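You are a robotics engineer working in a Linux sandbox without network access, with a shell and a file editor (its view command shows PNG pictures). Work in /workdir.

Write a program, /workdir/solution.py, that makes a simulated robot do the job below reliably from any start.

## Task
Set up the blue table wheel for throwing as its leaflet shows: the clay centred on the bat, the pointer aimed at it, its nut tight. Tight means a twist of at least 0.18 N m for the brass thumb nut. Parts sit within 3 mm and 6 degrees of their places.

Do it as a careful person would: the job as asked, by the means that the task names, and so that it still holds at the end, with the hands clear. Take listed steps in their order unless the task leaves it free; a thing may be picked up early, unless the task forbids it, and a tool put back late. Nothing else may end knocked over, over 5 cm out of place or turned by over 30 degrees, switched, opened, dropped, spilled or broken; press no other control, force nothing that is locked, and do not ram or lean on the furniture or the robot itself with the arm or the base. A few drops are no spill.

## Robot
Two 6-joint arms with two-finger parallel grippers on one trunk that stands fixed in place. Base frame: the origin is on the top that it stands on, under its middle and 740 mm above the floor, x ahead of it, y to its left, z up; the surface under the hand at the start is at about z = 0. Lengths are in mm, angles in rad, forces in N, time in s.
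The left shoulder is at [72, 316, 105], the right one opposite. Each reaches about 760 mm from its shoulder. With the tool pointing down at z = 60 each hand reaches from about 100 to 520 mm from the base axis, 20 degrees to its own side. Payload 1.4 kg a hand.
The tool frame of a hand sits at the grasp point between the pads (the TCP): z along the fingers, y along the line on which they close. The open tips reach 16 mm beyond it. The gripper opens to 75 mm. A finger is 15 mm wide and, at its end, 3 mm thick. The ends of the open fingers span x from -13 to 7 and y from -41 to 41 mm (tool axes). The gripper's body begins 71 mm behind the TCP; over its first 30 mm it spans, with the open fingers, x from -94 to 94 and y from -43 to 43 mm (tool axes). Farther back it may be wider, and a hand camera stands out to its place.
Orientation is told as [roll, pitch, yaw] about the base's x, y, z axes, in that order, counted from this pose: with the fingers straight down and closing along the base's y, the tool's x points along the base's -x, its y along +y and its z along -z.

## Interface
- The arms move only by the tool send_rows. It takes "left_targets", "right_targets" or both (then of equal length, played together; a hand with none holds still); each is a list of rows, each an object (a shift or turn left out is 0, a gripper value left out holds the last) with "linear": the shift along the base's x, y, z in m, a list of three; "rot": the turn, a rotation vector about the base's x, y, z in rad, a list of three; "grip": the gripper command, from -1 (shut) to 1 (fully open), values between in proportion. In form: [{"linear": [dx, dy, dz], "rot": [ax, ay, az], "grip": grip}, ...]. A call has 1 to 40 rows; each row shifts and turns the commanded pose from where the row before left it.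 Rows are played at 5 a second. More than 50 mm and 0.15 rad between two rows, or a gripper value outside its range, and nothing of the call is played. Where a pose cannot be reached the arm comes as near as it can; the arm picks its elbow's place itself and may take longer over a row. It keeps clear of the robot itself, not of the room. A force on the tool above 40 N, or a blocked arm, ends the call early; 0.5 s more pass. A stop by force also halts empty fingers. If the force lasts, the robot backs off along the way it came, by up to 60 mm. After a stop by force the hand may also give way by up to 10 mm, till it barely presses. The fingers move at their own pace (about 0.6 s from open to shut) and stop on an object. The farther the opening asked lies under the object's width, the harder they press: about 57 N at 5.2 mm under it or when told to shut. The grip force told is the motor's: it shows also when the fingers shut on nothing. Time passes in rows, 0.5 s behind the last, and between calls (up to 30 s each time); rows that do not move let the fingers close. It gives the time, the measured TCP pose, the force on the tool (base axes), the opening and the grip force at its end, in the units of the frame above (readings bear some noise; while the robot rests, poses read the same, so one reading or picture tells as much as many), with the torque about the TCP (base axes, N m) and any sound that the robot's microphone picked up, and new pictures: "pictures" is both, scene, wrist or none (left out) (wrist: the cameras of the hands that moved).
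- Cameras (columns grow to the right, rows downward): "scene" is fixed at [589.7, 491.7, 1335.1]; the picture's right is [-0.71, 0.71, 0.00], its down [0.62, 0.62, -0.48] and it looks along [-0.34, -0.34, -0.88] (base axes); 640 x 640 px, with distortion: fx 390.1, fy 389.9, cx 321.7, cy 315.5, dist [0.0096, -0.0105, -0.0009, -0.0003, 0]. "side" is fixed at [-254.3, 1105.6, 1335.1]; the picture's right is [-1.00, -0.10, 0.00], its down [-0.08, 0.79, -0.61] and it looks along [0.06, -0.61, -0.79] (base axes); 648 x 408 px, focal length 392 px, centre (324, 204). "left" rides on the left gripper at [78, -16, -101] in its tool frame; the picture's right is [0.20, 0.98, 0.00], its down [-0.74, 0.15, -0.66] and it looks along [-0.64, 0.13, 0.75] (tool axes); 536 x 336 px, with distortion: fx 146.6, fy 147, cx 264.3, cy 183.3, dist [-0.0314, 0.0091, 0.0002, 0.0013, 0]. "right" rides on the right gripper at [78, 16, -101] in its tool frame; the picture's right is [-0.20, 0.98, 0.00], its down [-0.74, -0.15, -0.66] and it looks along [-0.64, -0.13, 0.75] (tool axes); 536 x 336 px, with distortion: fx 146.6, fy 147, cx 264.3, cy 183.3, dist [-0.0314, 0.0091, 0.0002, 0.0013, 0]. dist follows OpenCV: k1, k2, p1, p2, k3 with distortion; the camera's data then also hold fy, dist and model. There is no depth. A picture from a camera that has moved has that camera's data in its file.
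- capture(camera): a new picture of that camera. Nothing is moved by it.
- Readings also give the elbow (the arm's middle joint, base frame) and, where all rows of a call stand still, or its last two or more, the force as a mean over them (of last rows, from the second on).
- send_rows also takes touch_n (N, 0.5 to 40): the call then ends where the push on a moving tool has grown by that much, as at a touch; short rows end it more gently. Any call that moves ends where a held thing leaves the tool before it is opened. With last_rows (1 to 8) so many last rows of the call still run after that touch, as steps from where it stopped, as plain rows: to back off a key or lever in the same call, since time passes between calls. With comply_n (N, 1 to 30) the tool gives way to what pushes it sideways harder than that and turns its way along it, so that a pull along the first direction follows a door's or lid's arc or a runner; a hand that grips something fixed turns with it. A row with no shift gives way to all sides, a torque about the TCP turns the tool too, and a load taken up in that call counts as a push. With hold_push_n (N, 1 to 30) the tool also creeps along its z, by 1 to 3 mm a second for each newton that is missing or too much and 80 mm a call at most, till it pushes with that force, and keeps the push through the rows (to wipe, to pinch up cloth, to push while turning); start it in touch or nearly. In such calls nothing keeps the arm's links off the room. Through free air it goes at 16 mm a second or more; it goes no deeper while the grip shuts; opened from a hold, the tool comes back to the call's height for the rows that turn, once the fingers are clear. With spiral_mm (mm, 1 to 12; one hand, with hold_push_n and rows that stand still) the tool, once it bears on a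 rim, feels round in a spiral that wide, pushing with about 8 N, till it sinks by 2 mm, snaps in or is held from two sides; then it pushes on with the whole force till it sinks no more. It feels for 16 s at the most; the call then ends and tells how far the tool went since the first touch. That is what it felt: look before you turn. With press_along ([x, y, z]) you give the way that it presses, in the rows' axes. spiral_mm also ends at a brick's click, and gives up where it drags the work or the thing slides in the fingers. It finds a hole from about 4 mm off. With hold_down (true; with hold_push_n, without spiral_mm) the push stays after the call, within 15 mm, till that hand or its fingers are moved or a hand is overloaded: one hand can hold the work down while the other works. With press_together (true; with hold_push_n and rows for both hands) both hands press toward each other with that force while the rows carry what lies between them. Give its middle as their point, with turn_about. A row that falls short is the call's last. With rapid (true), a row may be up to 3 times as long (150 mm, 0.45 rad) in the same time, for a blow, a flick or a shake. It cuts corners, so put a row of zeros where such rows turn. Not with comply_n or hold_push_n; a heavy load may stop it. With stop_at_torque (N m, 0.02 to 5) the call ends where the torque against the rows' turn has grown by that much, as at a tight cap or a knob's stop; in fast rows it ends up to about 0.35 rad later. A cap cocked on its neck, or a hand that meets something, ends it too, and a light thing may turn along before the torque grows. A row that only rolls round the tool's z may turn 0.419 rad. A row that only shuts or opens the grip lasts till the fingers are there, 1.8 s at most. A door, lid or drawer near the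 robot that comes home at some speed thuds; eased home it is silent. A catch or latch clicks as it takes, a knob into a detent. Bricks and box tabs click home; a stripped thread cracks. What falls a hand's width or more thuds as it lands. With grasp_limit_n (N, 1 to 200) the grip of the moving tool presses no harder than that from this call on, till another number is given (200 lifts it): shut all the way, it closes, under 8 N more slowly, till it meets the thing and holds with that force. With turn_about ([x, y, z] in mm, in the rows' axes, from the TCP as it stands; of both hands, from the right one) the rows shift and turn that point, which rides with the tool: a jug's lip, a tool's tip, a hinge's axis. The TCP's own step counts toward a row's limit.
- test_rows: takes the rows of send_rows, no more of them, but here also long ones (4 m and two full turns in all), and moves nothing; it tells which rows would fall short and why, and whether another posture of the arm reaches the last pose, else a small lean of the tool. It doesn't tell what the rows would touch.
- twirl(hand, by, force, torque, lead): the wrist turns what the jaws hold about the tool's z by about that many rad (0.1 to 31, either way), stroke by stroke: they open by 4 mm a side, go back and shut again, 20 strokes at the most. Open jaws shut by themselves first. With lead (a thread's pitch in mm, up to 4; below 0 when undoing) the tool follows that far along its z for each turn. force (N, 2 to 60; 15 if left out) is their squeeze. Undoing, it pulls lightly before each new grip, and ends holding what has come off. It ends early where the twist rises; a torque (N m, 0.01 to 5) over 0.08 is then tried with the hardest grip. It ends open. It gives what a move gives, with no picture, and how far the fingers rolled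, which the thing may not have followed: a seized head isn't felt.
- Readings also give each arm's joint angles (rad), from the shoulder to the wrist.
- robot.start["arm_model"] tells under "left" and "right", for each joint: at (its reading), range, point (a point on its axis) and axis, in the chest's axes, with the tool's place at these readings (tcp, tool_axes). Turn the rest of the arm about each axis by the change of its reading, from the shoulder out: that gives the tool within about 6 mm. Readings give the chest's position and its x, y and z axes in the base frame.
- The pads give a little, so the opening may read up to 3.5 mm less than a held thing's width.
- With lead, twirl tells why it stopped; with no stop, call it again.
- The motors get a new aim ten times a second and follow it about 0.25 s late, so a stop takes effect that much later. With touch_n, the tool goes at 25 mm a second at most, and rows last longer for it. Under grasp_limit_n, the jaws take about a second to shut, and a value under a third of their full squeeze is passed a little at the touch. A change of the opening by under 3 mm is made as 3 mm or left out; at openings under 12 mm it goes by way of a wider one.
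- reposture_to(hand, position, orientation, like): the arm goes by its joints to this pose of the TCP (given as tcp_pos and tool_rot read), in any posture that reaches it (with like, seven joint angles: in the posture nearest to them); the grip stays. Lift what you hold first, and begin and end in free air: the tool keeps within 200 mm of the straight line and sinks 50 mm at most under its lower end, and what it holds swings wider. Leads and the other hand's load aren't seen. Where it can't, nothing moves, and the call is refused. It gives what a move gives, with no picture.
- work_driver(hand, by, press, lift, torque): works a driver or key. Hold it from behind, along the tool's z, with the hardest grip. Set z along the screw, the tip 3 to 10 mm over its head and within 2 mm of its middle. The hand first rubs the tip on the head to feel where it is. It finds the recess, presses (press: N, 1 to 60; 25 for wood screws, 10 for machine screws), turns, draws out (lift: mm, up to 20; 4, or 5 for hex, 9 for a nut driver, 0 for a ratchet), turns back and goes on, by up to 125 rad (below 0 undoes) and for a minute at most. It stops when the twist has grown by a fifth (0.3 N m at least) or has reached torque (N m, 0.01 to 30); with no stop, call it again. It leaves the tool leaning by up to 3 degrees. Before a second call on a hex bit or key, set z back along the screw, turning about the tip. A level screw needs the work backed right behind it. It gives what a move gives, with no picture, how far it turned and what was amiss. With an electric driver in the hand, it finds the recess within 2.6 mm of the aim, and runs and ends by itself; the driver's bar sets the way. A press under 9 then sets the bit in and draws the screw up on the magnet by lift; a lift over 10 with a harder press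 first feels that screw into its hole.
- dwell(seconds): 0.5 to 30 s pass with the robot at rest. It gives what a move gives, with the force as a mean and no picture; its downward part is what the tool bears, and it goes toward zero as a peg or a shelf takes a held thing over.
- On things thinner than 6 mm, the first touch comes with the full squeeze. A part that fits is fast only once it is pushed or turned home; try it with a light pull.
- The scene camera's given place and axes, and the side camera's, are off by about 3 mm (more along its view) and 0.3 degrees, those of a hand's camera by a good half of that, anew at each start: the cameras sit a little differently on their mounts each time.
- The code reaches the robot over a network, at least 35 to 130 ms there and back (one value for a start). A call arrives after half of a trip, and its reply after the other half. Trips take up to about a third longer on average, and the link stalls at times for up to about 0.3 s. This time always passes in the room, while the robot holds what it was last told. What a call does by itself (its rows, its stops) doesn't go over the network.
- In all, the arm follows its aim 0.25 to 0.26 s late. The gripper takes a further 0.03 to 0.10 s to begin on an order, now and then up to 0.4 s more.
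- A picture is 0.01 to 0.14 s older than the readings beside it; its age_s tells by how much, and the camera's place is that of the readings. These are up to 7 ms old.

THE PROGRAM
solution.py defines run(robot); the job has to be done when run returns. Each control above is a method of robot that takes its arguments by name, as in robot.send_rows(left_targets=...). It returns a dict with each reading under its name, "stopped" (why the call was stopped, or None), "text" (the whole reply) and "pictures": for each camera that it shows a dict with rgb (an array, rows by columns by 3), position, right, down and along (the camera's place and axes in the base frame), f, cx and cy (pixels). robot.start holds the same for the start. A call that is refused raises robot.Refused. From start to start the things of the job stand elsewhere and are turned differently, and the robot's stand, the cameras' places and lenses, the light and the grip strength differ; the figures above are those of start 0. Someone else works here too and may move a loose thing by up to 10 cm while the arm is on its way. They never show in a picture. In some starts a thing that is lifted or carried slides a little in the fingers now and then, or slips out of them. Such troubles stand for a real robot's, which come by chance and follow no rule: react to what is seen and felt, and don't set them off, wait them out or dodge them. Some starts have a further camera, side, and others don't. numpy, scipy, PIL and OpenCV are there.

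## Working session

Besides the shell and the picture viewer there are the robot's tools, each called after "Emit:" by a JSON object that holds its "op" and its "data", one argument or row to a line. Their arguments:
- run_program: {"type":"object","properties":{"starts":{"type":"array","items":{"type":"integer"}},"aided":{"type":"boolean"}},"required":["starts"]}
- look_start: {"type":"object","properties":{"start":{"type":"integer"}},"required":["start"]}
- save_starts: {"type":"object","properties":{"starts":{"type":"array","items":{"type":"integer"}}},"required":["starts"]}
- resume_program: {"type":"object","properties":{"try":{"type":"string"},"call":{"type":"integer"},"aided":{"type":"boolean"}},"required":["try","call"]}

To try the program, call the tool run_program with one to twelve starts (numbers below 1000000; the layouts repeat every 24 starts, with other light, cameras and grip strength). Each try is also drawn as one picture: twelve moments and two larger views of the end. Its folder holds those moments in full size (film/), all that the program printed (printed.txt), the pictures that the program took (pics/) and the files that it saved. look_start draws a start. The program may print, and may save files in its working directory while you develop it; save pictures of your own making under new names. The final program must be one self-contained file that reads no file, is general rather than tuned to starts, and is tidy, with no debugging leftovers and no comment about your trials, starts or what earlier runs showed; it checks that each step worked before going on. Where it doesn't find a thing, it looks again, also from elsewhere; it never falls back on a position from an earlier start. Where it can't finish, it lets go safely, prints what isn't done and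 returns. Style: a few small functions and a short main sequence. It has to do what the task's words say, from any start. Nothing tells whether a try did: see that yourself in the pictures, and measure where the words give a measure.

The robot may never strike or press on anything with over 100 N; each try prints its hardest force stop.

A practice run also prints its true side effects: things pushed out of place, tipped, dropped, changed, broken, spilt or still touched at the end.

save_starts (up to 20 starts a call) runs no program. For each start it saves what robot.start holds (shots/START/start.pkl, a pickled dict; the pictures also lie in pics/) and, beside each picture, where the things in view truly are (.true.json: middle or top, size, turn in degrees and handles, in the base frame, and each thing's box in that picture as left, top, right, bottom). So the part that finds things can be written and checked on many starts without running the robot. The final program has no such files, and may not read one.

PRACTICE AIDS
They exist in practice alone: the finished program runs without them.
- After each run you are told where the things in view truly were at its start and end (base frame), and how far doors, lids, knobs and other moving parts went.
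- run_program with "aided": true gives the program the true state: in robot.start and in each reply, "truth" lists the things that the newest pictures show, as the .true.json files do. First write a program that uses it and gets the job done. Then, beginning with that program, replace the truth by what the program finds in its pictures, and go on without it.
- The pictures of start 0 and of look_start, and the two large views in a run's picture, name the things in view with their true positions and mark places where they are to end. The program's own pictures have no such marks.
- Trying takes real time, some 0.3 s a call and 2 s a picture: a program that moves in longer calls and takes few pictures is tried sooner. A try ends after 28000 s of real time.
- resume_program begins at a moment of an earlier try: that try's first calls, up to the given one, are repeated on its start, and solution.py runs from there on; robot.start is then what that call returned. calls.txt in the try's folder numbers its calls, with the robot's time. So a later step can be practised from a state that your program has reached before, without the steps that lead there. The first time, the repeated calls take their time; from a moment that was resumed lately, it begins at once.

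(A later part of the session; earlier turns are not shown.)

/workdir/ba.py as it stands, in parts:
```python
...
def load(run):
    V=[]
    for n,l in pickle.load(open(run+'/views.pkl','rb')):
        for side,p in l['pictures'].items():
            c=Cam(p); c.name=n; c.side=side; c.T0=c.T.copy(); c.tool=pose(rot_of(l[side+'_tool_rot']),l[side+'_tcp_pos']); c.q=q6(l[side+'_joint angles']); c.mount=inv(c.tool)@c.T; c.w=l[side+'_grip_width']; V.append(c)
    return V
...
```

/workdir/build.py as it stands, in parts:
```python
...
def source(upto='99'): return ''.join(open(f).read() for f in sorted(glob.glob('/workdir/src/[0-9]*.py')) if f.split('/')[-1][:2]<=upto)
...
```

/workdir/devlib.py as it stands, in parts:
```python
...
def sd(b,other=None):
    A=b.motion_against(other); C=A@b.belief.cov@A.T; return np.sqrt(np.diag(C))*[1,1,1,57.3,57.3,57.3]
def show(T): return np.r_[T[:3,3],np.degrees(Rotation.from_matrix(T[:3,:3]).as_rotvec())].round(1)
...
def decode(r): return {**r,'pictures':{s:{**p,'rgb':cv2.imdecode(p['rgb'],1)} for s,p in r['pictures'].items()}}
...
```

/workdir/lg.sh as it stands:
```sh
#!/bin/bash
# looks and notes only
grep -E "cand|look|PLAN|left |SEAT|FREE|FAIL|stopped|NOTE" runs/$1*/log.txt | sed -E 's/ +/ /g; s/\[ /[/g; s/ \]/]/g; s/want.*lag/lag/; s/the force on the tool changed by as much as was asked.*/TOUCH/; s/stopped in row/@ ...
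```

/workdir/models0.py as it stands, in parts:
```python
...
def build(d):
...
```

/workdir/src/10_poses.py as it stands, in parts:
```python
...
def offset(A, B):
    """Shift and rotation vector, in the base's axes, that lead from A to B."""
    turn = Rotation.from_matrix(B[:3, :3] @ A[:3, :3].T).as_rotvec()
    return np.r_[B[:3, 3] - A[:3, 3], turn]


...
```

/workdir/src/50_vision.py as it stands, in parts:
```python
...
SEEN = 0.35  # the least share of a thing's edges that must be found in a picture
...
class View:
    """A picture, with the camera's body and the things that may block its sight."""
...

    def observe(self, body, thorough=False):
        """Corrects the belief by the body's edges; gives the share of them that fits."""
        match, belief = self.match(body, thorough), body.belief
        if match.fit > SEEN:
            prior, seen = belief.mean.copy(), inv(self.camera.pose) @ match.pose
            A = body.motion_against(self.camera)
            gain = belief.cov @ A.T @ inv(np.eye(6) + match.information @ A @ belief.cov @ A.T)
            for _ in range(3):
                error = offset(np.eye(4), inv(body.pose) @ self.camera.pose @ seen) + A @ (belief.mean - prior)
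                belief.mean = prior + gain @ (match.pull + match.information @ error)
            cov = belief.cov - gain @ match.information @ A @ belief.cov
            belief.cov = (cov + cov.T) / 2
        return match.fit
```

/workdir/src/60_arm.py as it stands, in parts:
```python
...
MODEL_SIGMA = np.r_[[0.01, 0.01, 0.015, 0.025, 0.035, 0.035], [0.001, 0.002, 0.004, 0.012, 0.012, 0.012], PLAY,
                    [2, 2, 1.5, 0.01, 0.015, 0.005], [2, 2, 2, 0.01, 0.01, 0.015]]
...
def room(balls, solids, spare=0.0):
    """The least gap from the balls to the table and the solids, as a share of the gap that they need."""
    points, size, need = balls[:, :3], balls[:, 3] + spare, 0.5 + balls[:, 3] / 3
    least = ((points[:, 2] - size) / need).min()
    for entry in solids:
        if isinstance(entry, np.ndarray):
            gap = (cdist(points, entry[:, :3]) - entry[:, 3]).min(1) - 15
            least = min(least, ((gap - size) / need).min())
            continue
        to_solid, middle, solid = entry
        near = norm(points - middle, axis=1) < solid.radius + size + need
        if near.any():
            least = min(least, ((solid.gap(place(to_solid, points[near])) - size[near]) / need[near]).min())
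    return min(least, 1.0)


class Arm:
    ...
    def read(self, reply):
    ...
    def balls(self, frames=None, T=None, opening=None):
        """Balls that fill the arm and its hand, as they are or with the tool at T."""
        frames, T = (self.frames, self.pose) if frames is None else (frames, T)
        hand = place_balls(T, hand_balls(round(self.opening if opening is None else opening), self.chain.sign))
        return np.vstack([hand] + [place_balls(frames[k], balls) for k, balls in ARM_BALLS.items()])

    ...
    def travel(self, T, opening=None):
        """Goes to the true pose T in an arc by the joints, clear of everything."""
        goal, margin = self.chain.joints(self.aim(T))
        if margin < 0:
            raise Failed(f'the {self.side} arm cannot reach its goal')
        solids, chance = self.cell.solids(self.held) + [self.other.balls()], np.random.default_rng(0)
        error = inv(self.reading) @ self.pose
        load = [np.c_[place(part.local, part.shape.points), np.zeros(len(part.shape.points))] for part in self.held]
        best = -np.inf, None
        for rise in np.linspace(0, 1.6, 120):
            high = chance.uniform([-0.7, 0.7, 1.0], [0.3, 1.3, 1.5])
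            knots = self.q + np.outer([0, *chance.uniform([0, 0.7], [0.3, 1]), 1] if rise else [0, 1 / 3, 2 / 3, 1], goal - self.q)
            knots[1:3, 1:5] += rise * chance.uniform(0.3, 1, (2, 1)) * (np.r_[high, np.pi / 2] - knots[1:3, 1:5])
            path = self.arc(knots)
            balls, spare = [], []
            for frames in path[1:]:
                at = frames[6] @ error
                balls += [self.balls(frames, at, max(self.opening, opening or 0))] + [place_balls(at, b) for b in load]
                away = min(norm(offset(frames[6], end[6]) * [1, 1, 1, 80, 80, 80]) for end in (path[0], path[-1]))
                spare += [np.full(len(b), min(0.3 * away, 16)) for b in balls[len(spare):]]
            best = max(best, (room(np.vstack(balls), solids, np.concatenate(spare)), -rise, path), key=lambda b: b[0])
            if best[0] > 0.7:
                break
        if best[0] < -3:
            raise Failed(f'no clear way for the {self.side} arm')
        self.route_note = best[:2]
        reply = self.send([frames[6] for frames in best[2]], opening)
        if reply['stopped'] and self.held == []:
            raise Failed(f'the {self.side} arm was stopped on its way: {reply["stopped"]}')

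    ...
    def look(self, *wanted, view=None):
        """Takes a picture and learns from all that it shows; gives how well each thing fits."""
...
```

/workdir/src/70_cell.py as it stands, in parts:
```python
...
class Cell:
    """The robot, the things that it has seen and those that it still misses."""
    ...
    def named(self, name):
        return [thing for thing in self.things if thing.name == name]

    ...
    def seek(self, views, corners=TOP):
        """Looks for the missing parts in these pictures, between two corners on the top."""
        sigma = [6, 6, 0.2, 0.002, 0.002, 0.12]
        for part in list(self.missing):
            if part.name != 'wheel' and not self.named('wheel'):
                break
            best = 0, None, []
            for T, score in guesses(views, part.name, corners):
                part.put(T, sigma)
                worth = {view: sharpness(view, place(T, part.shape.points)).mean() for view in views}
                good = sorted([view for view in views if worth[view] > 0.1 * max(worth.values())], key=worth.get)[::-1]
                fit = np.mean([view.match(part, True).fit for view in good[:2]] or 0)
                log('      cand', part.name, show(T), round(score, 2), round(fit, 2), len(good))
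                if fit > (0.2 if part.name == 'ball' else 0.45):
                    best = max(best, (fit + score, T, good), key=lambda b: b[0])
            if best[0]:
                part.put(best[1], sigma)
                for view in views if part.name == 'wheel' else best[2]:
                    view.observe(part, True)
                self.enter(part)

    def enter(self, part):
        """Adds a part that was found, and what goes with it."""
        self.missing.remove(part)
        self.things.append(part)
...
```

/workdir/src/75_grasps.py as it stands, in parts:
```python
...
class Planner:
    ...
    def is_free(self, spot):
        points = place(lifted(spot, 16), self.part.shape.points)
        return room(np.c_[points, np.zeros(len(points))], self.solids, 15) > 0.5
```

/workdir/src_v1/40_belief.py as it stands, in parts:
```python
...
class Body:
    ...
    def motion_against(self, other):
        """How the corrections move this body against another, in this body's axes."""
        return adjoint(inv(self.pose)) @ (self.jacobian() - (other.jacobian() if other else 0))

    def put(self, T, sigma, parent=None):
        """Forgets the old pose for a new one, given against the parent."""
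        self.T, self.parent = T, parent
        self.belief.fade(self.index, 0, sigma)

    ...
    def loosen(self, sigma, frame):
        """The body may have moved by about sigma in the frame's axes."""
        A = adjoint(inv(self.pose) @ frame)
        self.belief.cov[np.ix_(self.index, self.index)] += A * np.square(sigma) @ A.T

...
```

Emit:
{"op": "run_program", "data": {
  "starts": [2,1]
}}

```text
start 2: the program ran to its end; ended at 58 s after 35 calls; force stops 0; side effects: tw pan0 is still touched; picture: runs/014_start2/film.png
truly, at the start (base frame, mm): splash pan half middle [326.0, 354.0, 20.0], turned -1.0 degrees; splash pan half middle [376.0, 508.0, 20.0], turned 0.0 degrees; aluminium head middle [251.0, -102.0, 10.0], turned -82.0 degrees; small red bat middle [496.0, -98.0, 33.0], turned -89.0 degrees; stiff clay ball middle [274.0, -276.0, 22.0], turned -61.0 degrees; bat pin middle [363.0, -255.0, 29.0], turned -83.0 degrees; bat pin middle [408.0, -249.0, 29.0], turned -83.0 degrees; gauge post middle [458.0, -243.0, 72.0], turned -83.0 degrees; gauge pointer middle [493.0, 351.0, 8.0], turned -90.0 degrees; brass thumb nut middle [552.0, -217.0, 7.0], turned -70.0 degrees; pin rack middle [413.0, -249.0, 15.0], turned -83.0 degrees; blue bar die middle [416.0, -370.0, 5.0], turned -90.0 degrees; red strap die middle [338.0, -370.0, 5.0], turned -90.0 degrees; white piston middle [495.0, -370.0, 19.0], turned -90.0 degrees; banded barrel middle [360.0, -460.0, 37.0], turned -90.0 degrees; table wheel middle [380.0, 130.0, 56.0], turned -90.0 degrees
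truly, at the end (base frame, mm): splash pan half middle [331.0, 354.0, 41.0], turned 2.0 degrees; splash pan half middle [376.0, 508.0, 20.0], turned 0.0 degrees; aluminium head middle [251.0, -102.0, 10.0], turned -82.0 degrees; small red bat middle [496.0, -98.0, 33.0], turned -89.0 degrees; stiff clay ball middle [274.0, -276.0, 22.0], turned -61.0 degrees; bat pin middle [363.0, -255.0, 29.0], turned -83.0 degrees; bat pin middle [408.0, -249.0, 29.0], turned -83.0 degrees; gauge post middle [458.0, -243.0, 72.0], turned -83.0 degrees; gauge pointer middle [493.0, 351.0, 8.0], turned -90.0 degrees; brass thumb nut middle [552.0, -217.0, 7.0], turned -70.0 degrees; banded barrel middle [360.0, -460.0, 37.0], turned -90.0 degrees; red strap die middle [338.0, -370.0, 5.0], turned -90.0 degrees; yellow coil die middle [260.0, -370.0, 5.0], turned -90.0 degrees; die ring middle [265.0, -460.0, 7.0], turned -90.0 degrees; blue bar die middle [416.0, -370.0, 5.0], turned -90.0 degrees; table wheel middle [380.0, 130.0, 56.0], turned -90.0 degrees
FAILED no clear way for the left arm

start 1: the program ran to its end; ended at 53 s after 30 calls; force stops 0; side effects: tw pan0 is still touched; picture: runs/014_start1/film.png
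truly, at the start (base frame, mm): splash pan half middle [375.0, 437.0, 20.0], turned -1.0 degrees; splash pan half middle [373.0, 587.0, 20.0], turned -4.0 degrees; aluminium head middle [315.0, -14.0, 10.0], turned -92.0 degrees; small red bat middle [491.0, -3.0, 33.0], turned -92.0 degrees; stiff clay ball middle [221.0, -149.0, 22.0], turned -119.0 degrees; bat pin middle [362.0, -183.0, 29.0], turned -75.0 degrees; bat pin middle [405.0, -171.0, 29.0], turned -75.0 degrees; gauge post middle [453.0, -158.0, 72.0], turned -75.0 degrees; gauge pointer middle [538.0, 434.0, 8.0], turned -89.0 degrees; brass thumb nut middle [630.0, -73.0, 7.0], turned -105.0 degrees; table wheel middle [380.0, 230.0, 56.0], turned -90.0 degrees; banded barrel middle [360.0, -360.0, 37.0], turned -90.0 degrees; blue bar die middle [416.0, -270.0, 5.0], turned -90.0 degrees; red strap die middle [338.0, -270.0, 5.0], turned -90.0 degrees; clay slug middle [475.0, -355.0, 24.0], turned -90.0 degrees; white piston middle [495.0, -270.0, 19.0], turned -90.0 degrees
truly, at the end (base frame, mm): splash pan half middle [377.0, 440.0, 39.0], turned -2.0 degrees; splash pan half middle [373.0, 587.0, 20.0], turned -4.0 degrees; aluminium head middle [315.0, -14.0, 10.0], turned -92.0 degrees; small red bat middle [491.0, -3.0, 33.0], turned -92.0 degrees; stiff clay ball middle [221.0, -149.0, 22.0], turned -119.0 degrees; gauge post middle [453.0, -158.0, 72.0], turned -75.0 degrees; gauge pointer middle [538.0, 434.0, 8.0], turned -89.0 degrees; brass thumb nut middle [630.0, -73.0, 7.0], turned -105.0 degrees; banded barrel middle [360.0, -360.0, 37.0], turned -90.0 degrees; table wheel middle [380.0, 230.0, 56.0], turned -90.0 degrees; die ring middle [265.0, -360.0, 7.0], turned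 -90.0 degrees; clay slug middle [475.0, -355.0, 24.0], turned -90.0 degrees; red strap die middle [338.0, -270.0, 5.0], turned -90.0 degrees; yellow coil die middle [260.0, -270.0, 5.0], turned -90.0 degrees; blue bar die middle [416.0, -270.0, 5.0], turned -90.0 degrees; white piston middle [495.0, -270.0, 19.0], turned -90.0 degrees
FAILED no clear way for the left arm
```

```bash
cd /workdir && ./lg.sh 014_start1 | grep -v cand; tail -5 runs/014_start1/log.txt | cut -c1-200
```

```text
 look4 l [0. 0. 0. 0. 0. 0.] 
 look6 l [0. 0. 0. 0. 0. 0.] 
 look8 l [0. 0. 0. 0. 0. 0.] 
 look11 r [0. 0. 0. 0. 0. 0.] 
 look13 r [0. 0. 0. 0. 0. 0.] 
PLAN pan left 0.9 False
 look16 l [12.1 -12.8 -5.7 -3.3 1. 1.] PAN:0.82!11([-1.1 -0.8 0.]0.2) whee:0.50([0.1 -0.9 0.]0.1) pan:0.56([-0.9 -1.4 -0.]0.2) poin:0.80
 look19 l [0.2 -2.1 -1.4 -1. 0. -0.2] PAN:0.89!6 whee:0.49 pan:0.72!7([1. -1. 0.1]0.2) poin:0.81
 look21 l [-0.2 0.7 0.2 -0.2 0. 0.1] PAN:0.92 whee:0.52 pan:0.75!6([0.7 -0.4 0.]0.1) poin:0.84
 look26 l [0.1 -0.3 0.5 -0.2 -0. -0.] PAN:0.91 whee:0.54 pan:0.75 poin:0.78
 look30 l [0.3 0.8 0.7 -0. -0.2 0.1] PAN*:0.87([1.8 1.1 -0.8]1.1) whee:0.73 pan:0.75!5
FAILED no clear way for the left arm
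27 t50.2 l n1 {'grasp_limit_n': 200} at [397.  486.3  34.3] want [0. 0. 0.] lag [0.  0.  1.1] F [ 0.  -1.1  0.3] M [0.06, 0.06, 0.01] w 3.5 51.0  
28 t51.2 l n2  at [398.6 486.4  40.1] want [0.9 0.9 7.7] lag [ 1.4 -0.  -2.1] F [ 2.9  3.2 -0.4] M [0.08, -0.03, -0.02] w 3.5 51.2  
29 t52.0 l n1  at [398.2 486.   53.8] want [ 0.4  0.1 14.9] lag [-0.5 -0.5 -1.2] F [ 0.   0.1 -2. ] M [0.06, -0.05, 0.0] w 3.5 50.9  
   look30 l [ 0.3  0.8  0.7 -0.  -0.2  0.1] PAN*:0.87([ 1.8  1.1 -0.8]1.1) whee:0.73 pan:0.75!5
FAILED no clear way for the left arm
```

```bash
cd /workdir && python - <<'E'
s=open('/workdir/src/50_vision.py').read()
a=s.index('    def observe(')
s=s[:a]+'''    def observe(self, body, thorough=False, match=None):
        """Corrects the belief by the body's edges; gives the share of them that fits."""
        match, belief = match or self.match(body, thorough), body.belief
        if match.fit > SEEN:
            prior, seen = belief.mean.copy(), inv(self.camera.pose) @ match.pose
            for _ in range(3):
                A = body.motion_against(self.camera)
                gain = belief.cov @ A.T @ inv(np.eye(6) + match.information @ A @ belief.cov @ A.T)
                error = offset(np.eye(4), inv(body.pose) @ self.camera.pose @ seen) + A @ (belief.mean - prior)
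                belief.mean = prior + gain @ (match.pull + match.information @ error)
            cov = belief.cov - gain @ match.information @ A @ belief.cov
            belief.cov = (cov + cov.T) / 2
        return match.fit


'''
open('/workdir/src/50_vision.py','w').write(s)
s=open('/workdir/src/70_cell.py').read()
s=s.replace('''                part.put(best[1], sigma)
                for view in views if part.name == 'wheel' else best[2]:
                    view.observe(part, True)
''','''                part.put(best[1], sigma)
                first, *rest = best[2]
                match = first.match(part, True)
                part.loosen([50, 50, 0, 0, 0, 0.3], part.pose)
                first.observe(part, match=match)
                for view in rest:
                    view.observe(part, True)
''')
open('/workdir/src/70_cell.py','w').write(s)
s=open('/workdir/src/60_arm.py').read()
s=s.replace("balls[:, 3] + spare, 0.5 + balls[:, 3] / 3","balls[:, 3], 0.5 + balls[:, 3] / 3 + spare").replace("if best[0] > 0.7:","if best[0] > 0.85:").replace("if best[0] < -3:","if best[0] < -0.1:")
open('/workdir/src/60_arm.py','w').write(s)
s=open('/workdir/src/75_grasps.py').read().replace("self.solids, 15) > 0.5","self.solids, 15) > 0.95"); open('/workdir/src/75_grasps.py','w').write(s)
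E
cat > r1.py <<'E'
import build,sys,glob; exec(build.source('75')); exec(open('devlib.py').read())
def log(*a): pass
_match=View.match; MAH={}
def match(self,body,thorough):
    m=_match(self,body,thorough); A=body.motion_against(self.camera); C=A@body.belief.cov@A.T
    g=m.pull+m.information@m.move; MAH[body]=np.sqrt(max(0,g@np.linalg.pinv(m.information+m.information@C@m.information,1e-12)@g)); return m
View.match=match
_obs=View.observe
def obs(self,body,thorough=False,match=None):
    f=_obs(self,body,thorough,match)
    if f>0 and body.name!='finger': print(f' {self.tag}{body.name[:4]}:{f:.2f}!{MAH[body]:.0f}',end='')
    return f
View.observe=obs
REC,SNAP=pickle.load(open(glob.glob(f'runs/{sys.argv[1]}*')[0]+'/rec.pkl','rb'))
class R: start=decode(REC[0][2])
cell=Cell(R); views=[]
for k in range(1,int(sys.argv[2])):
    r=decode(REC[k][2])
    for a in cell.arms: a.read(r)
    if k in SNAP:
        a=[a for a in cell.arms if a.side==SNAP[k]['side']][0]; v=a.view(r['pictures'][a.side]); v.tag=a.side[0]+str(k); views.append(v); was=a.pose
        if len(views)>5: print('\nsd',sd(cell.named('pan')[0],a))
        a.look(*cell.named('pan'),view=v)
        if len(views)==5: cell.seek(views); print('\n',[show(b.pose) for b in cell.named('wheel')+cell.named('pan')])
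        if len(views)>=5: print('\n',offset(was,a.pose)*[1,1,1,57,57,57],'\n',(cell.belief.mean[cell.arms[0].index]/MODEL_SIGMA).round(1))
E
python r1.py 014_start1 22
```

```text
 l6whee:0.77!1 l8whee:0.77!3 l4whee:0.81!2 r11whee:0.86!2 r11head:0.89!1 l8head:0.87!1 r13head:0.95!2 l6head:0.94!4 l4pan:0.85!2 l6pan:0.80!6 l4pan:0.82!5 l6pan:0.76!4 r11bat:0.73!1 r13bat:0.83!2 l6bat:0.80!2 l8bat:0.71!1 r13rack:0.92!2 r11rack:0.75!2 l8rack:0.82!1 l4poin:0.83!1 l6poin:0.75!4 l8ball:0.52!0 r11ball:0.93!3 r13nut:0.70!1 r11nut:0.69!1 l6nut:0.70!1 l8nut:0.63!1
 [array([379.5, 224.1,   0.6,   0.1,  -0.1,  -0.5]), array([375.3, 371.2,  -0.2,  -0.1,  -0. ,  -1.9]), array([371.7, 524. ,  -0.1,  -0.1,  -0.1,  -4.5])]

 [-9.76 -7.24  0.48 -2.18 -0.11 -0.91] 
 [-0.4  0.1  0.  -0.1 -0.5  1.6  0.   0.3  0.3 -0.1  0.5 -0.  -0.1  0.   0.  -0.  -0.1  0.2  0.5 -0.2  0.   0.4 -0.8 -0.2  0.3  0.1 -0.1 -1.4  0.6  0.8]

sd [3.   2.35 3.4  0.61 0.8  0.43]
 l16pan:0.87!2 l16pan:0.76!3 l16whee:0.76!3 l16poin:0.84!2
 [ 3.53 -0.94 -1.22 -0.3   0.36 -0.48] 
 [ 0.5  0.9 -0.3  0.4 -0.1  1.9  0.   0.4 -0.5 -0.2  0.4  0.  -0.1 -0.2 -0.3 -0.  -0.9 -0.8  0.5 -0.4 -1.3  0.3 -0.9 -0.7  0.4  1.  -0.2 -0.5  0.5  0.9]

sd [1.04 0.92 0.89 0.23 0.26 0.26]
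 l19pan:0.88!2 l19pan:0.73!2 l19whee:0.74!2 l19poin:0.82!1
 [-0.5  -0.22 -1.35 -0.26  0.09 -0.05] 
 [ 0.5  1.1 -0.4  0.5 -0.2  1.9  0.   0.5 -0.5 -0.2  0.5  0.  -0.2  0.6  0.3  0.  -1.1 -1.   0.5 -0.4 -1.2  0.2 -0.9 -0.7  0.4  1.  -0.3 -0.5  0.4  0.9]

sd [0.87 0.66 0.68 0.19 0.22 0.19]
 l21pan:0.92!3 l21pan:0.75!4 l21whee:0.79!3 l21poin:0.81!1
 [-0.82  1.34 -0.07  0.06 -0.02  0.18] 
 [ 0.4  1.1 -0.4  0.5 -0.2  1.8  0.   0.5 -0.5 -0.1  0.5  0.  -1.   0.6  0.2 -0.  -0.7 -0.9  0.5 -0.4 -1.1  0.2 -0.9 -0.6  0.5  0.9 -0.  -0.5  0.5  0.9]
```

```bash
cd /workdir && ls && wc -l src/*.py && cat src/10_poses.py src/20_shapes.py src/30_kinematics.py
```

```text
a0.py
ba.py
ba0.pkl
ba1.pkl
ba2.pkl
ba2.py
ba3.py
base0.py
build.py
c0.py
c1.py
c2.py
c3.py
d1.py
d2.py
d3.py
d4.py
devhook.py
devlib.py
dv.py
ff.py
fz.py
h0.py
k0.py
kfit.py
kin.py
lf.py
lf2.py
lg.sh
models0.py
mont.py
ortho.py
ovm.py
pics
r1.py
runs
s1.py
shots
solution.py
src
src_v1
start0
survey.py
t1.py
t2.py
t3.py
t4.py
t5.py
tbl.py
v
x1.py
x2.py
   81 src/10_poses.py
  160 src/20_shapes.py
   75 src/30_kinematics.py
   78 src/40_belief.py
  159 src/50_vision.py
  201 src/60_arm.py
  161 src/70_cell.py
  126 src/75_grasps.py
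  164 src/80_handling.py
 1205 total
"""Sets up the blue table wheel in the order of its leaflet.

The edges of the parts' models are matched in the hand cameras' pictures. One
Kalman filter gathers from them where each part is and how far each arm truly
lies from its readings. Lengths are in mm, angles in rad, forces in N.
"""
import copy
import functools
import itertools
from typing import NamedTuple

import cv2
import numpy as np
from numpy.linalg import inv, norm
from scipy.spatial import ConvexHull
from scipy.spatial.distance import cdist
from scipy.spatial.transform import Rotation

DEG = np.pi / 180
X, Y, Z = np.eye(3)


class Failed(Exception):
    """A step did not work."""


# ---------------------------------------------------------------------- poses

def pose(shift=(0, 0, 0), turn=(0, 0, 0)):
    T = np.eye(4)
    T[:3, :3] = cv2.Rodrigues(np.array(turn, float))[0]
    T[:3, 3] = shift
    return T


def step(v):
    return pose(v[:3], v[3:])


def spin(angle, axis=Z):
    return pose(turn=angle * axis)


def lifted(T, height):
    return pose(height * Z) @ T


def offset(A, B):
    """Shift and rotation vector, in the base's axes, that lead from A to B."""
    turn = Rotation.from_matrix(B[:3, :3] @ A[:3, :3].T).as_rotvec()
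    return np.r_[B[:3, 3] - A[:3, 3], turn]


def place(T, points):
    return points @ T[:3, :3].T + T[:3, 3]


def adjoint(T):
    """Carries a small motion from T's own axes to those that T is given in."""
    A = np.zeros((6, 6))
    A[:3, :3] = A[3:, 3:] = T[:3, :3]
    A[:3, 3:] = np.cross(T[:3, 3], T[:3, :3].T).T
    return A


def unit(v):
    return v / (norm(v, axis=-1, keepdims=True) + 1e-9)


def turns(n):
    return np.arange(n) * 2 * np.pi / n


DOWN = spin(np.pi, Y)


def tool(point, heading, tilt, lean=0.0):
    """The tool with its fingers tilted from straight down toward a heading."""
    return pose(point, heading * Z) @ spin(lean, X) @ spin(-tilt, Y) @ DOWN


# --------------------------------------------------------------------- shapes

def lathe(profile, x=0, y=0, sides=24):
    a = np.linspace(0, 2 * np.pi, sides, endpoint=False)
    return np.array([(x + r * np.cos(t), y + r * np.sin(t), z) for r, z in profile for t in a])


def rod(r, z0, z1, x=0, y=0, sides=24):
    return lathe([(r, z0), (r, z1)], x, y, sides)


def half_lathe(profile, sides):
    return np.array([(r * np.cos(t), r * np.sin(t), z) for r, z in profile
                     for t in np.linspace(1 / r, np.pi - 1 / r, sides + 1)])


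def block(hx, hy, z0, z1, x=0, y=0):
    return np.array(list(itertools.product((x - hx, x + hx), (y - hy, y + hy), (z0, z1))), float)


def edge_points(a, b, normals):
    """Rows of a point on the edge, the stretch it stands for and both faces' normals."""
    n = int(norm(b - a) / 2.5) + 1
    return [np.r_[a + (b - a) * (k + 0.5) / n, (b - a) / n, normals] for k in range(n)]


class Solid:
    """The convex hull of some points, less convex holes."""

    def __init__(self, points, *holes):
        hull = ConvexHull(points)
        self.planes = hull.equations[np.unique(hull.equations.round(4) + 0.0, axis=0, return_index=True)[1]]
        self.middle = (points.min(0) + points.max(0)) / 2
        self.radius = norm(points - self.middle, axis=1).max()
        self.holes = [Solid(hole) for hole in holes]
        normal, rows = hull.equations[:, :3], []
        for i, (corners, neighbours) in enumerate(zip(hull.simplices, hull.neighbors)):
            for k, j in enumerate(neighbours):
                if j > i and normal[i] @ normal[j] < 0.99999:
                    rows += edge_points(*points[np.delete(corners, k)], np.r_[normal[i], normal[j]])
        self.edges = np.array(rows)
        rims = []
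        for hole in self.holes:
            E = hole.edges
            rims.append(E[((E[:, 6:9] * E[:, 9:]).sum(1) < 0.8) & (self.depth(E[:, :3]) < 0.1)]
                        * np.repeat([1, -1], 6))
            hole.planes = hole.planes[norm(hole.planes[:, None] - self.planes, axis=2).min(1) > 1e-3]
        E = np.vstack([self.edges] + rims)
        self.edges = E[self.gap(E[:, :3]) < 0.1]

    def depth(self, points):
        return (points @ self.planes[:, :3].T + self.planes[:, 3]).max(1)

    def gap(self, points):
        """At most the distance from each point to the solid; negative inside it."""
        return np.max([self.depth(points)] + [-hole.depth(points) for hole in self.holes], 0)

    def span(self, eye, rays, grow):
        slope = rays @ self.planes[:, :3].T
        slope[np.abs(slope) < 1e-9] = 1e-9
        t = (grow - self.planes[:, 3] - self.planes[:, :3] @ eye) / slope
        return np.where(slope < 0, t, 0).max(1), np.where(slope > 0, t, 1).min(1)

    def hides(self, eye, points, grow):
        """Which of the points can't be seen from the eye."""
        hidden = crosses(eye, points, self.middle, self.radius + 3)
        if hidden.any():
            rays = points[hidden] - eye
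            enter, leave = self.span(eye, rays, grow)
            inside = np.minimum(leave, 1) - np.maximum(enter, 0)
            for hole in self.holes:
                a, b = hole.span(eye, rays, 0.1)
                inside -= (np.minimum(b, leave) - np.maximum(a, enter)).clip(0)
            hidden[hidden] = inside * norm(rays, axis=1) > 0.2
        return hidden


def crosses(eye, points, middle, radius):
    """Which lines from the eye to the points pass through a ball."""
    rays = points - eye
    t = (rays @ (middle - eye) / (rays ** 2).sum(1)).clip(0, 1)
    return norm(eye + rays * t[:, None] - middle, axis=1) < radius


class Shape:
    def __init__(self, *solids, edges=None, grow=-0.05):
        self.solids, self.grow = solids, grow
        self.edges = np.vstack([s.edges for s in solids]) if edges is None else edges
        points = np.vstack([s.edges[:, :3] for s in solids])
        self.middle = (points.min(0) + points.max(0)) / 2
        self.radius = norm(points - self.middle, axis=1).max()
        self.points = points[np.unique((points / 8).round(), axis=0, return_index=True)[1]]

    def hides(self, eye, points):
        hidden = crosses(eye, points, self.middle, self.radius + 3)
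        if hidden.any():
            hidden[hidden] = np.any([solid.hides(eye, points[hidden], self.grow) for solid in self.solids], 0)
        return hidden


DECK = 66.3
SOCKET = pose((102.2, -102.2, 0), np.pi / 4 * Z)


def wheel_shape():
    corner = [8 * np.array([np.cos(a) * np.cos(e), np.sin(a) * np.cos(e), np.sin(e)])
              for a, e in itertools.product(np.linspace(0, np.pi / 2, 4), repeat=2)]
    body = np.array([(i * (117 + x), j * (117 + y), h) for i in (1, -1) for j in (1, -1)
                     for x, y, z in corner for h in (DECK - 8 + z, 8 - z)])
    pegs = [Solid(lathe([(4, DECK), (4, 80), (2.5, 82)], i * 55.2, j * 75.6))
            for i in (1, -1) for j in (1, -1)]
    return Shape(Solid(body), *pegs,
                 Solid(lathe([(20, DECK), (20, 81.3), (19, 82.3)], sides=32)), Solid(rod(14, 82.3, 94.3)),
                 Solid(np.vstack([block(6, 10.5, 94.3, 110.5), block(5, 10.5, 94.3, 112)])),
                 Solid(place(SOCKET, block(11.8, 11.8, DECK, 96.3)), place(SOCKET, block(6.5, 6.5, 70, 96.3))))


def pan_shape():
    return Shape(Solid(half_lathe([(114.6, 0), (122, 40)], 48),
                       lathe([(111.3, 3.6), (118.1, 40)], sides=96), rod(24.4, 0, 5)),
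                 Solid(half_lathe([(28.3, 3.6), (28.3, 19.6)], 16), rod(24.4, 3.6, 19.6, sides=32)),
                 *[Solid(rod(8.7, 3.6, 18, i * 75.7, 55.4), rod(4.75, 3.6, 18, i * 75.7, 55.4)) for i in (1, -1)])


def disc(r, z0, z1, finger_hole, finger_x, pin_hole, *holes):
    return Solid(rod(r, z0, z1, sides=96), *holes,
                 *[rod(finger_hole, z0, z1, x=i * finger_x, sides=32) for i in (1, -1)],
                 *[rod(pin_hole, z0, z1, y=i * 58.1, sides=16) for i in (1, -1)])


def finger_shape(side):
    """One finger, its pad in the plane y = 0, with the two edges that stand out in pictures."""
    flip = np.array([1, side, 1])
    levels = [np.array([(x0, 0, z), (7.1, 0, z), (7.1, thick, z), (x0 + slant, thick, z)]) * flip
              for z, x0, thick, slant in ((16, -3.5, 2.6, 0), (-12, -28, 7.4, 8), (-50, -62, 25, 30), (-75, -88, 30, 0))]
    lines = [[(7.0, 3.0, 13), (7.1, 7.4, -12), (7.3, 18.2, -38)],
             [(-7.1, -0.2, 12), (-29.3, 1.0, -12), (-54.3, 2.8, -40)]]
    edges = [row for line in np.array(lines) * flip for a, b in zip(line, line[1:])
             for row in edge_points(a, b, np.zeros(6))]
    return Shape(*[Solid(np.vstack(pair)) for pair in zip(levels, levels[1:])], edges=np.array(edges), grow=1.2)


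SHAPES = {
    'wheel': wheel_shape(),
    'pan': pan_shape(),
    'head': Shape(disc(75, 11.4, 20, 14, 36, 3.5, block(6.5, 11, 11.4, 20)), Solid(rod(20, 0, 11.4))),
    'bat': Shape(disc(78, 0, 9, 13.2, 50.2, 6.85)),
    'rack': Shape(Solid(block(70, 22, 0, 30)), Solid(block(6, 6, 30, 114, x=45))),
    'bare rack': Shape(Solid(block(70, 22, 0, 30))),
    'pin': Shape(Solid(lathe([(6, 0), (6, 8.5), (4.5, 10)])), Solid(rod(3, -12, 0, sides=16))),
    'ball': Shape(Solid(lathe([(25.9 * np.cos(e), 21.8 * (1 + np.sin(e))) for e in np.linspace(-1.2, 1.45, 17)], sides=32))),
    'post': Shape(Solid(block(6, 6, 0, 110.3)), Solid(block(4, 4, 110.3, 122.5)), Solid(rod(2.8, 122.5, 136, sides=16))),
    'pointer': Shape(Solid(block(11, 11, 0, 14.8), block(4.5, 4.5, 0, 14.8)), Solid(block(32.3, 6, 0.5, 9.4, x=43.3)),
                     Solid(np.vstack([block(0, 6, 2, 8, x=75.6), block(0, 0.5, 5, 6, x=100)]))),
    'nut': Shape(Solid(rod(13.2, 4, 14.2, sides=32), rod(3.1, 4, 14.2, sides=16)), Solid(rod(7, 0, 4))),
}
FINGERS = {side: finger_shape(side) for side in (1, -1)}
PALM = Shape(Solid(block(50, 75, -200, -62, x=-43)), edges=np.zeros((0, 12)))


# ----------------------------------------------------------------- kinematics

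LOWER = np.array([-2.583, -1.536, 0.035, -1.536, 0.035, -2.059])
UPPER = np.array([3.019, 2.059, 3.054, 1.536, 3.107, 2.059])
STRAIGHT = np.array([0, 0, np.pi / 2, 0, np.pi / 2, 0])
FLANGE = pose((166.3, 0, -44), np.pi / 2 * Y)
MASSES = [(1, (0, 0, 132), 1.4), (2, (120, 0, 55), 1.0), (3, (50, 0, 40), 0.45),
          (4, (10, 0, 0), 0.4), (6, (-35, 0, -90), 0.7)]


class Chain:
    """The joints of one arm; sign is 1 for the right arm and -1 for the left."""

    def __init__(self, sign):
        self.sign = sign
        self.links = np.array([(60, -300 * sign, 105), (20, 0, 0), (0, 0, 264), (245, 0, 60), (74, 0, 0), (0, 0, 0)])
        self.axes = np.array([sign * Z, Y, Y, Y, -sign * Z, sign * X])

    def frames(self, q):
        """The frames of the six joints and of the tool."""
        F = list(itertools.accumulate(map(pose, self.links, self.axes * (q - STRAIGHT)[:, None]), np.matmul))
        return np.array(F + [F[-1] @ FLANGE])

    def screws(self, F):
        """The motion that each joint gives, one to a column."""
        axes = (F[:6, :3, :3] @ self.axes[:, :, None])[:, :, 0]
        return np.c_[np.cross(F[:6, :3, 3], axes), axes].T

    def loads(self, F, payload):
        """The torque of gravity on each joint, in N m."""
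        screws, torque = self.screws(F), np.zeros(6)
        for link, point, mass in MASSES + [(6, *payload)]:
            x, y, _ = place(F[link], np.array(point))
            torque[:link + 1] -= 9.8e-3 * mass * (np.array([0, 0, 1, y, -x, 0]) @ screws)[:link + 1]
        return torque

    def joints(self, T):
        """The joint angles for a pose of the tool, and how far they are from their limits."""
        x, y, z = T[:3, 3] - 44 * T[:3, 0] - 166.3 * T[:3, 2] - self.links[0]
        heading = np.arctan2(y, x)
        M = spin(-heading) @ T
        yaw, pitch = np.arcsin(np.clip(M[1, 2], -1, 1)), np.arctan2(-M[2, 2], M[0, 2])
        M = spin(-yaw) @ spin(-pitch, Y) @ M
        out, up = np.hypot(x, y) - 20 - 74 * np.cos(pitch), z + 74 * np.sin(pitch)
        forearm, reach = np.hypot(245, 60), np.hypot(out, up)
        bend = np.arccos(np.clip((reach ** 2 - 264 ** 2 - forearm ** 2) / (2 * 264 * forearm), -1, 1))
        shoulder = np.arctan2(out, up) - np.arctan2(forearm * np.sin(bend), 264 + forearm * np.cos(bend))
        elbow = bend + np.arctan2(60, 245)
        q = np.array([self.sign * heading, shoulder, elbow, pitch + np.pi / 2 - shoulder - elbow,
                      np.pi / 2 - self.sign * yaw, self.sign * np.arctan2(M[2, 1], M[1, 1])])
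        return q, min((q - LOWER).min(), (UPPER - q).min(), (264 + forearm - reach) / 100)


@functools.lru_cache
def hand_balls(opening, sign):
    """Balls (x, y, z, r) in the tool frame that fill the fingers, the palm and the camera."""
    balls = []
    for side in (1, -1):
        for z, x0, x1, thick in ((14.5, -2, 5.5, 3), (8, -9, 5, 4), (0, -16, 4.5, 5.3), (-12, -25, 3.5, 7.4),
                                 (-25, -34, 1, 13), (-38, -44, -2, 18), (-52, -68, -7, 28)):
            count = 2 + int((x1 - x0) / max(thick, 6))
            balls += [(x, side * (opening + thick) / 2, z, thick / 2) for x in np.linspace(x0, x1, count)]
        balls += [(x, side * y, -74, 15) for x in (-10, -44, -78) for y in (12, max(36, opening / 2 + 14))]
    balls += [(x, sign * x / 5, -109, 6) for x in (0, 20, 40, 60)] + [(85.5, sign * 17.6, -109, 16)]
    return np.array(balls + [(-44, 0, -105, 33), (-44, 0, -140, 33), (-44, 0, -175, 36)])


ARM_BALLS = {2: np.array([(x, 0, 60, 36) for x in range(0, 250, 50)]),
             3: np.array([(0, 0, 0, 42), (37, 0, 40, 38), (74, 0, 55, 40)])}


def place_balls(T, balls):
    return np.c_[place(T, balls[:, :3]), balls[:, 3]]
```

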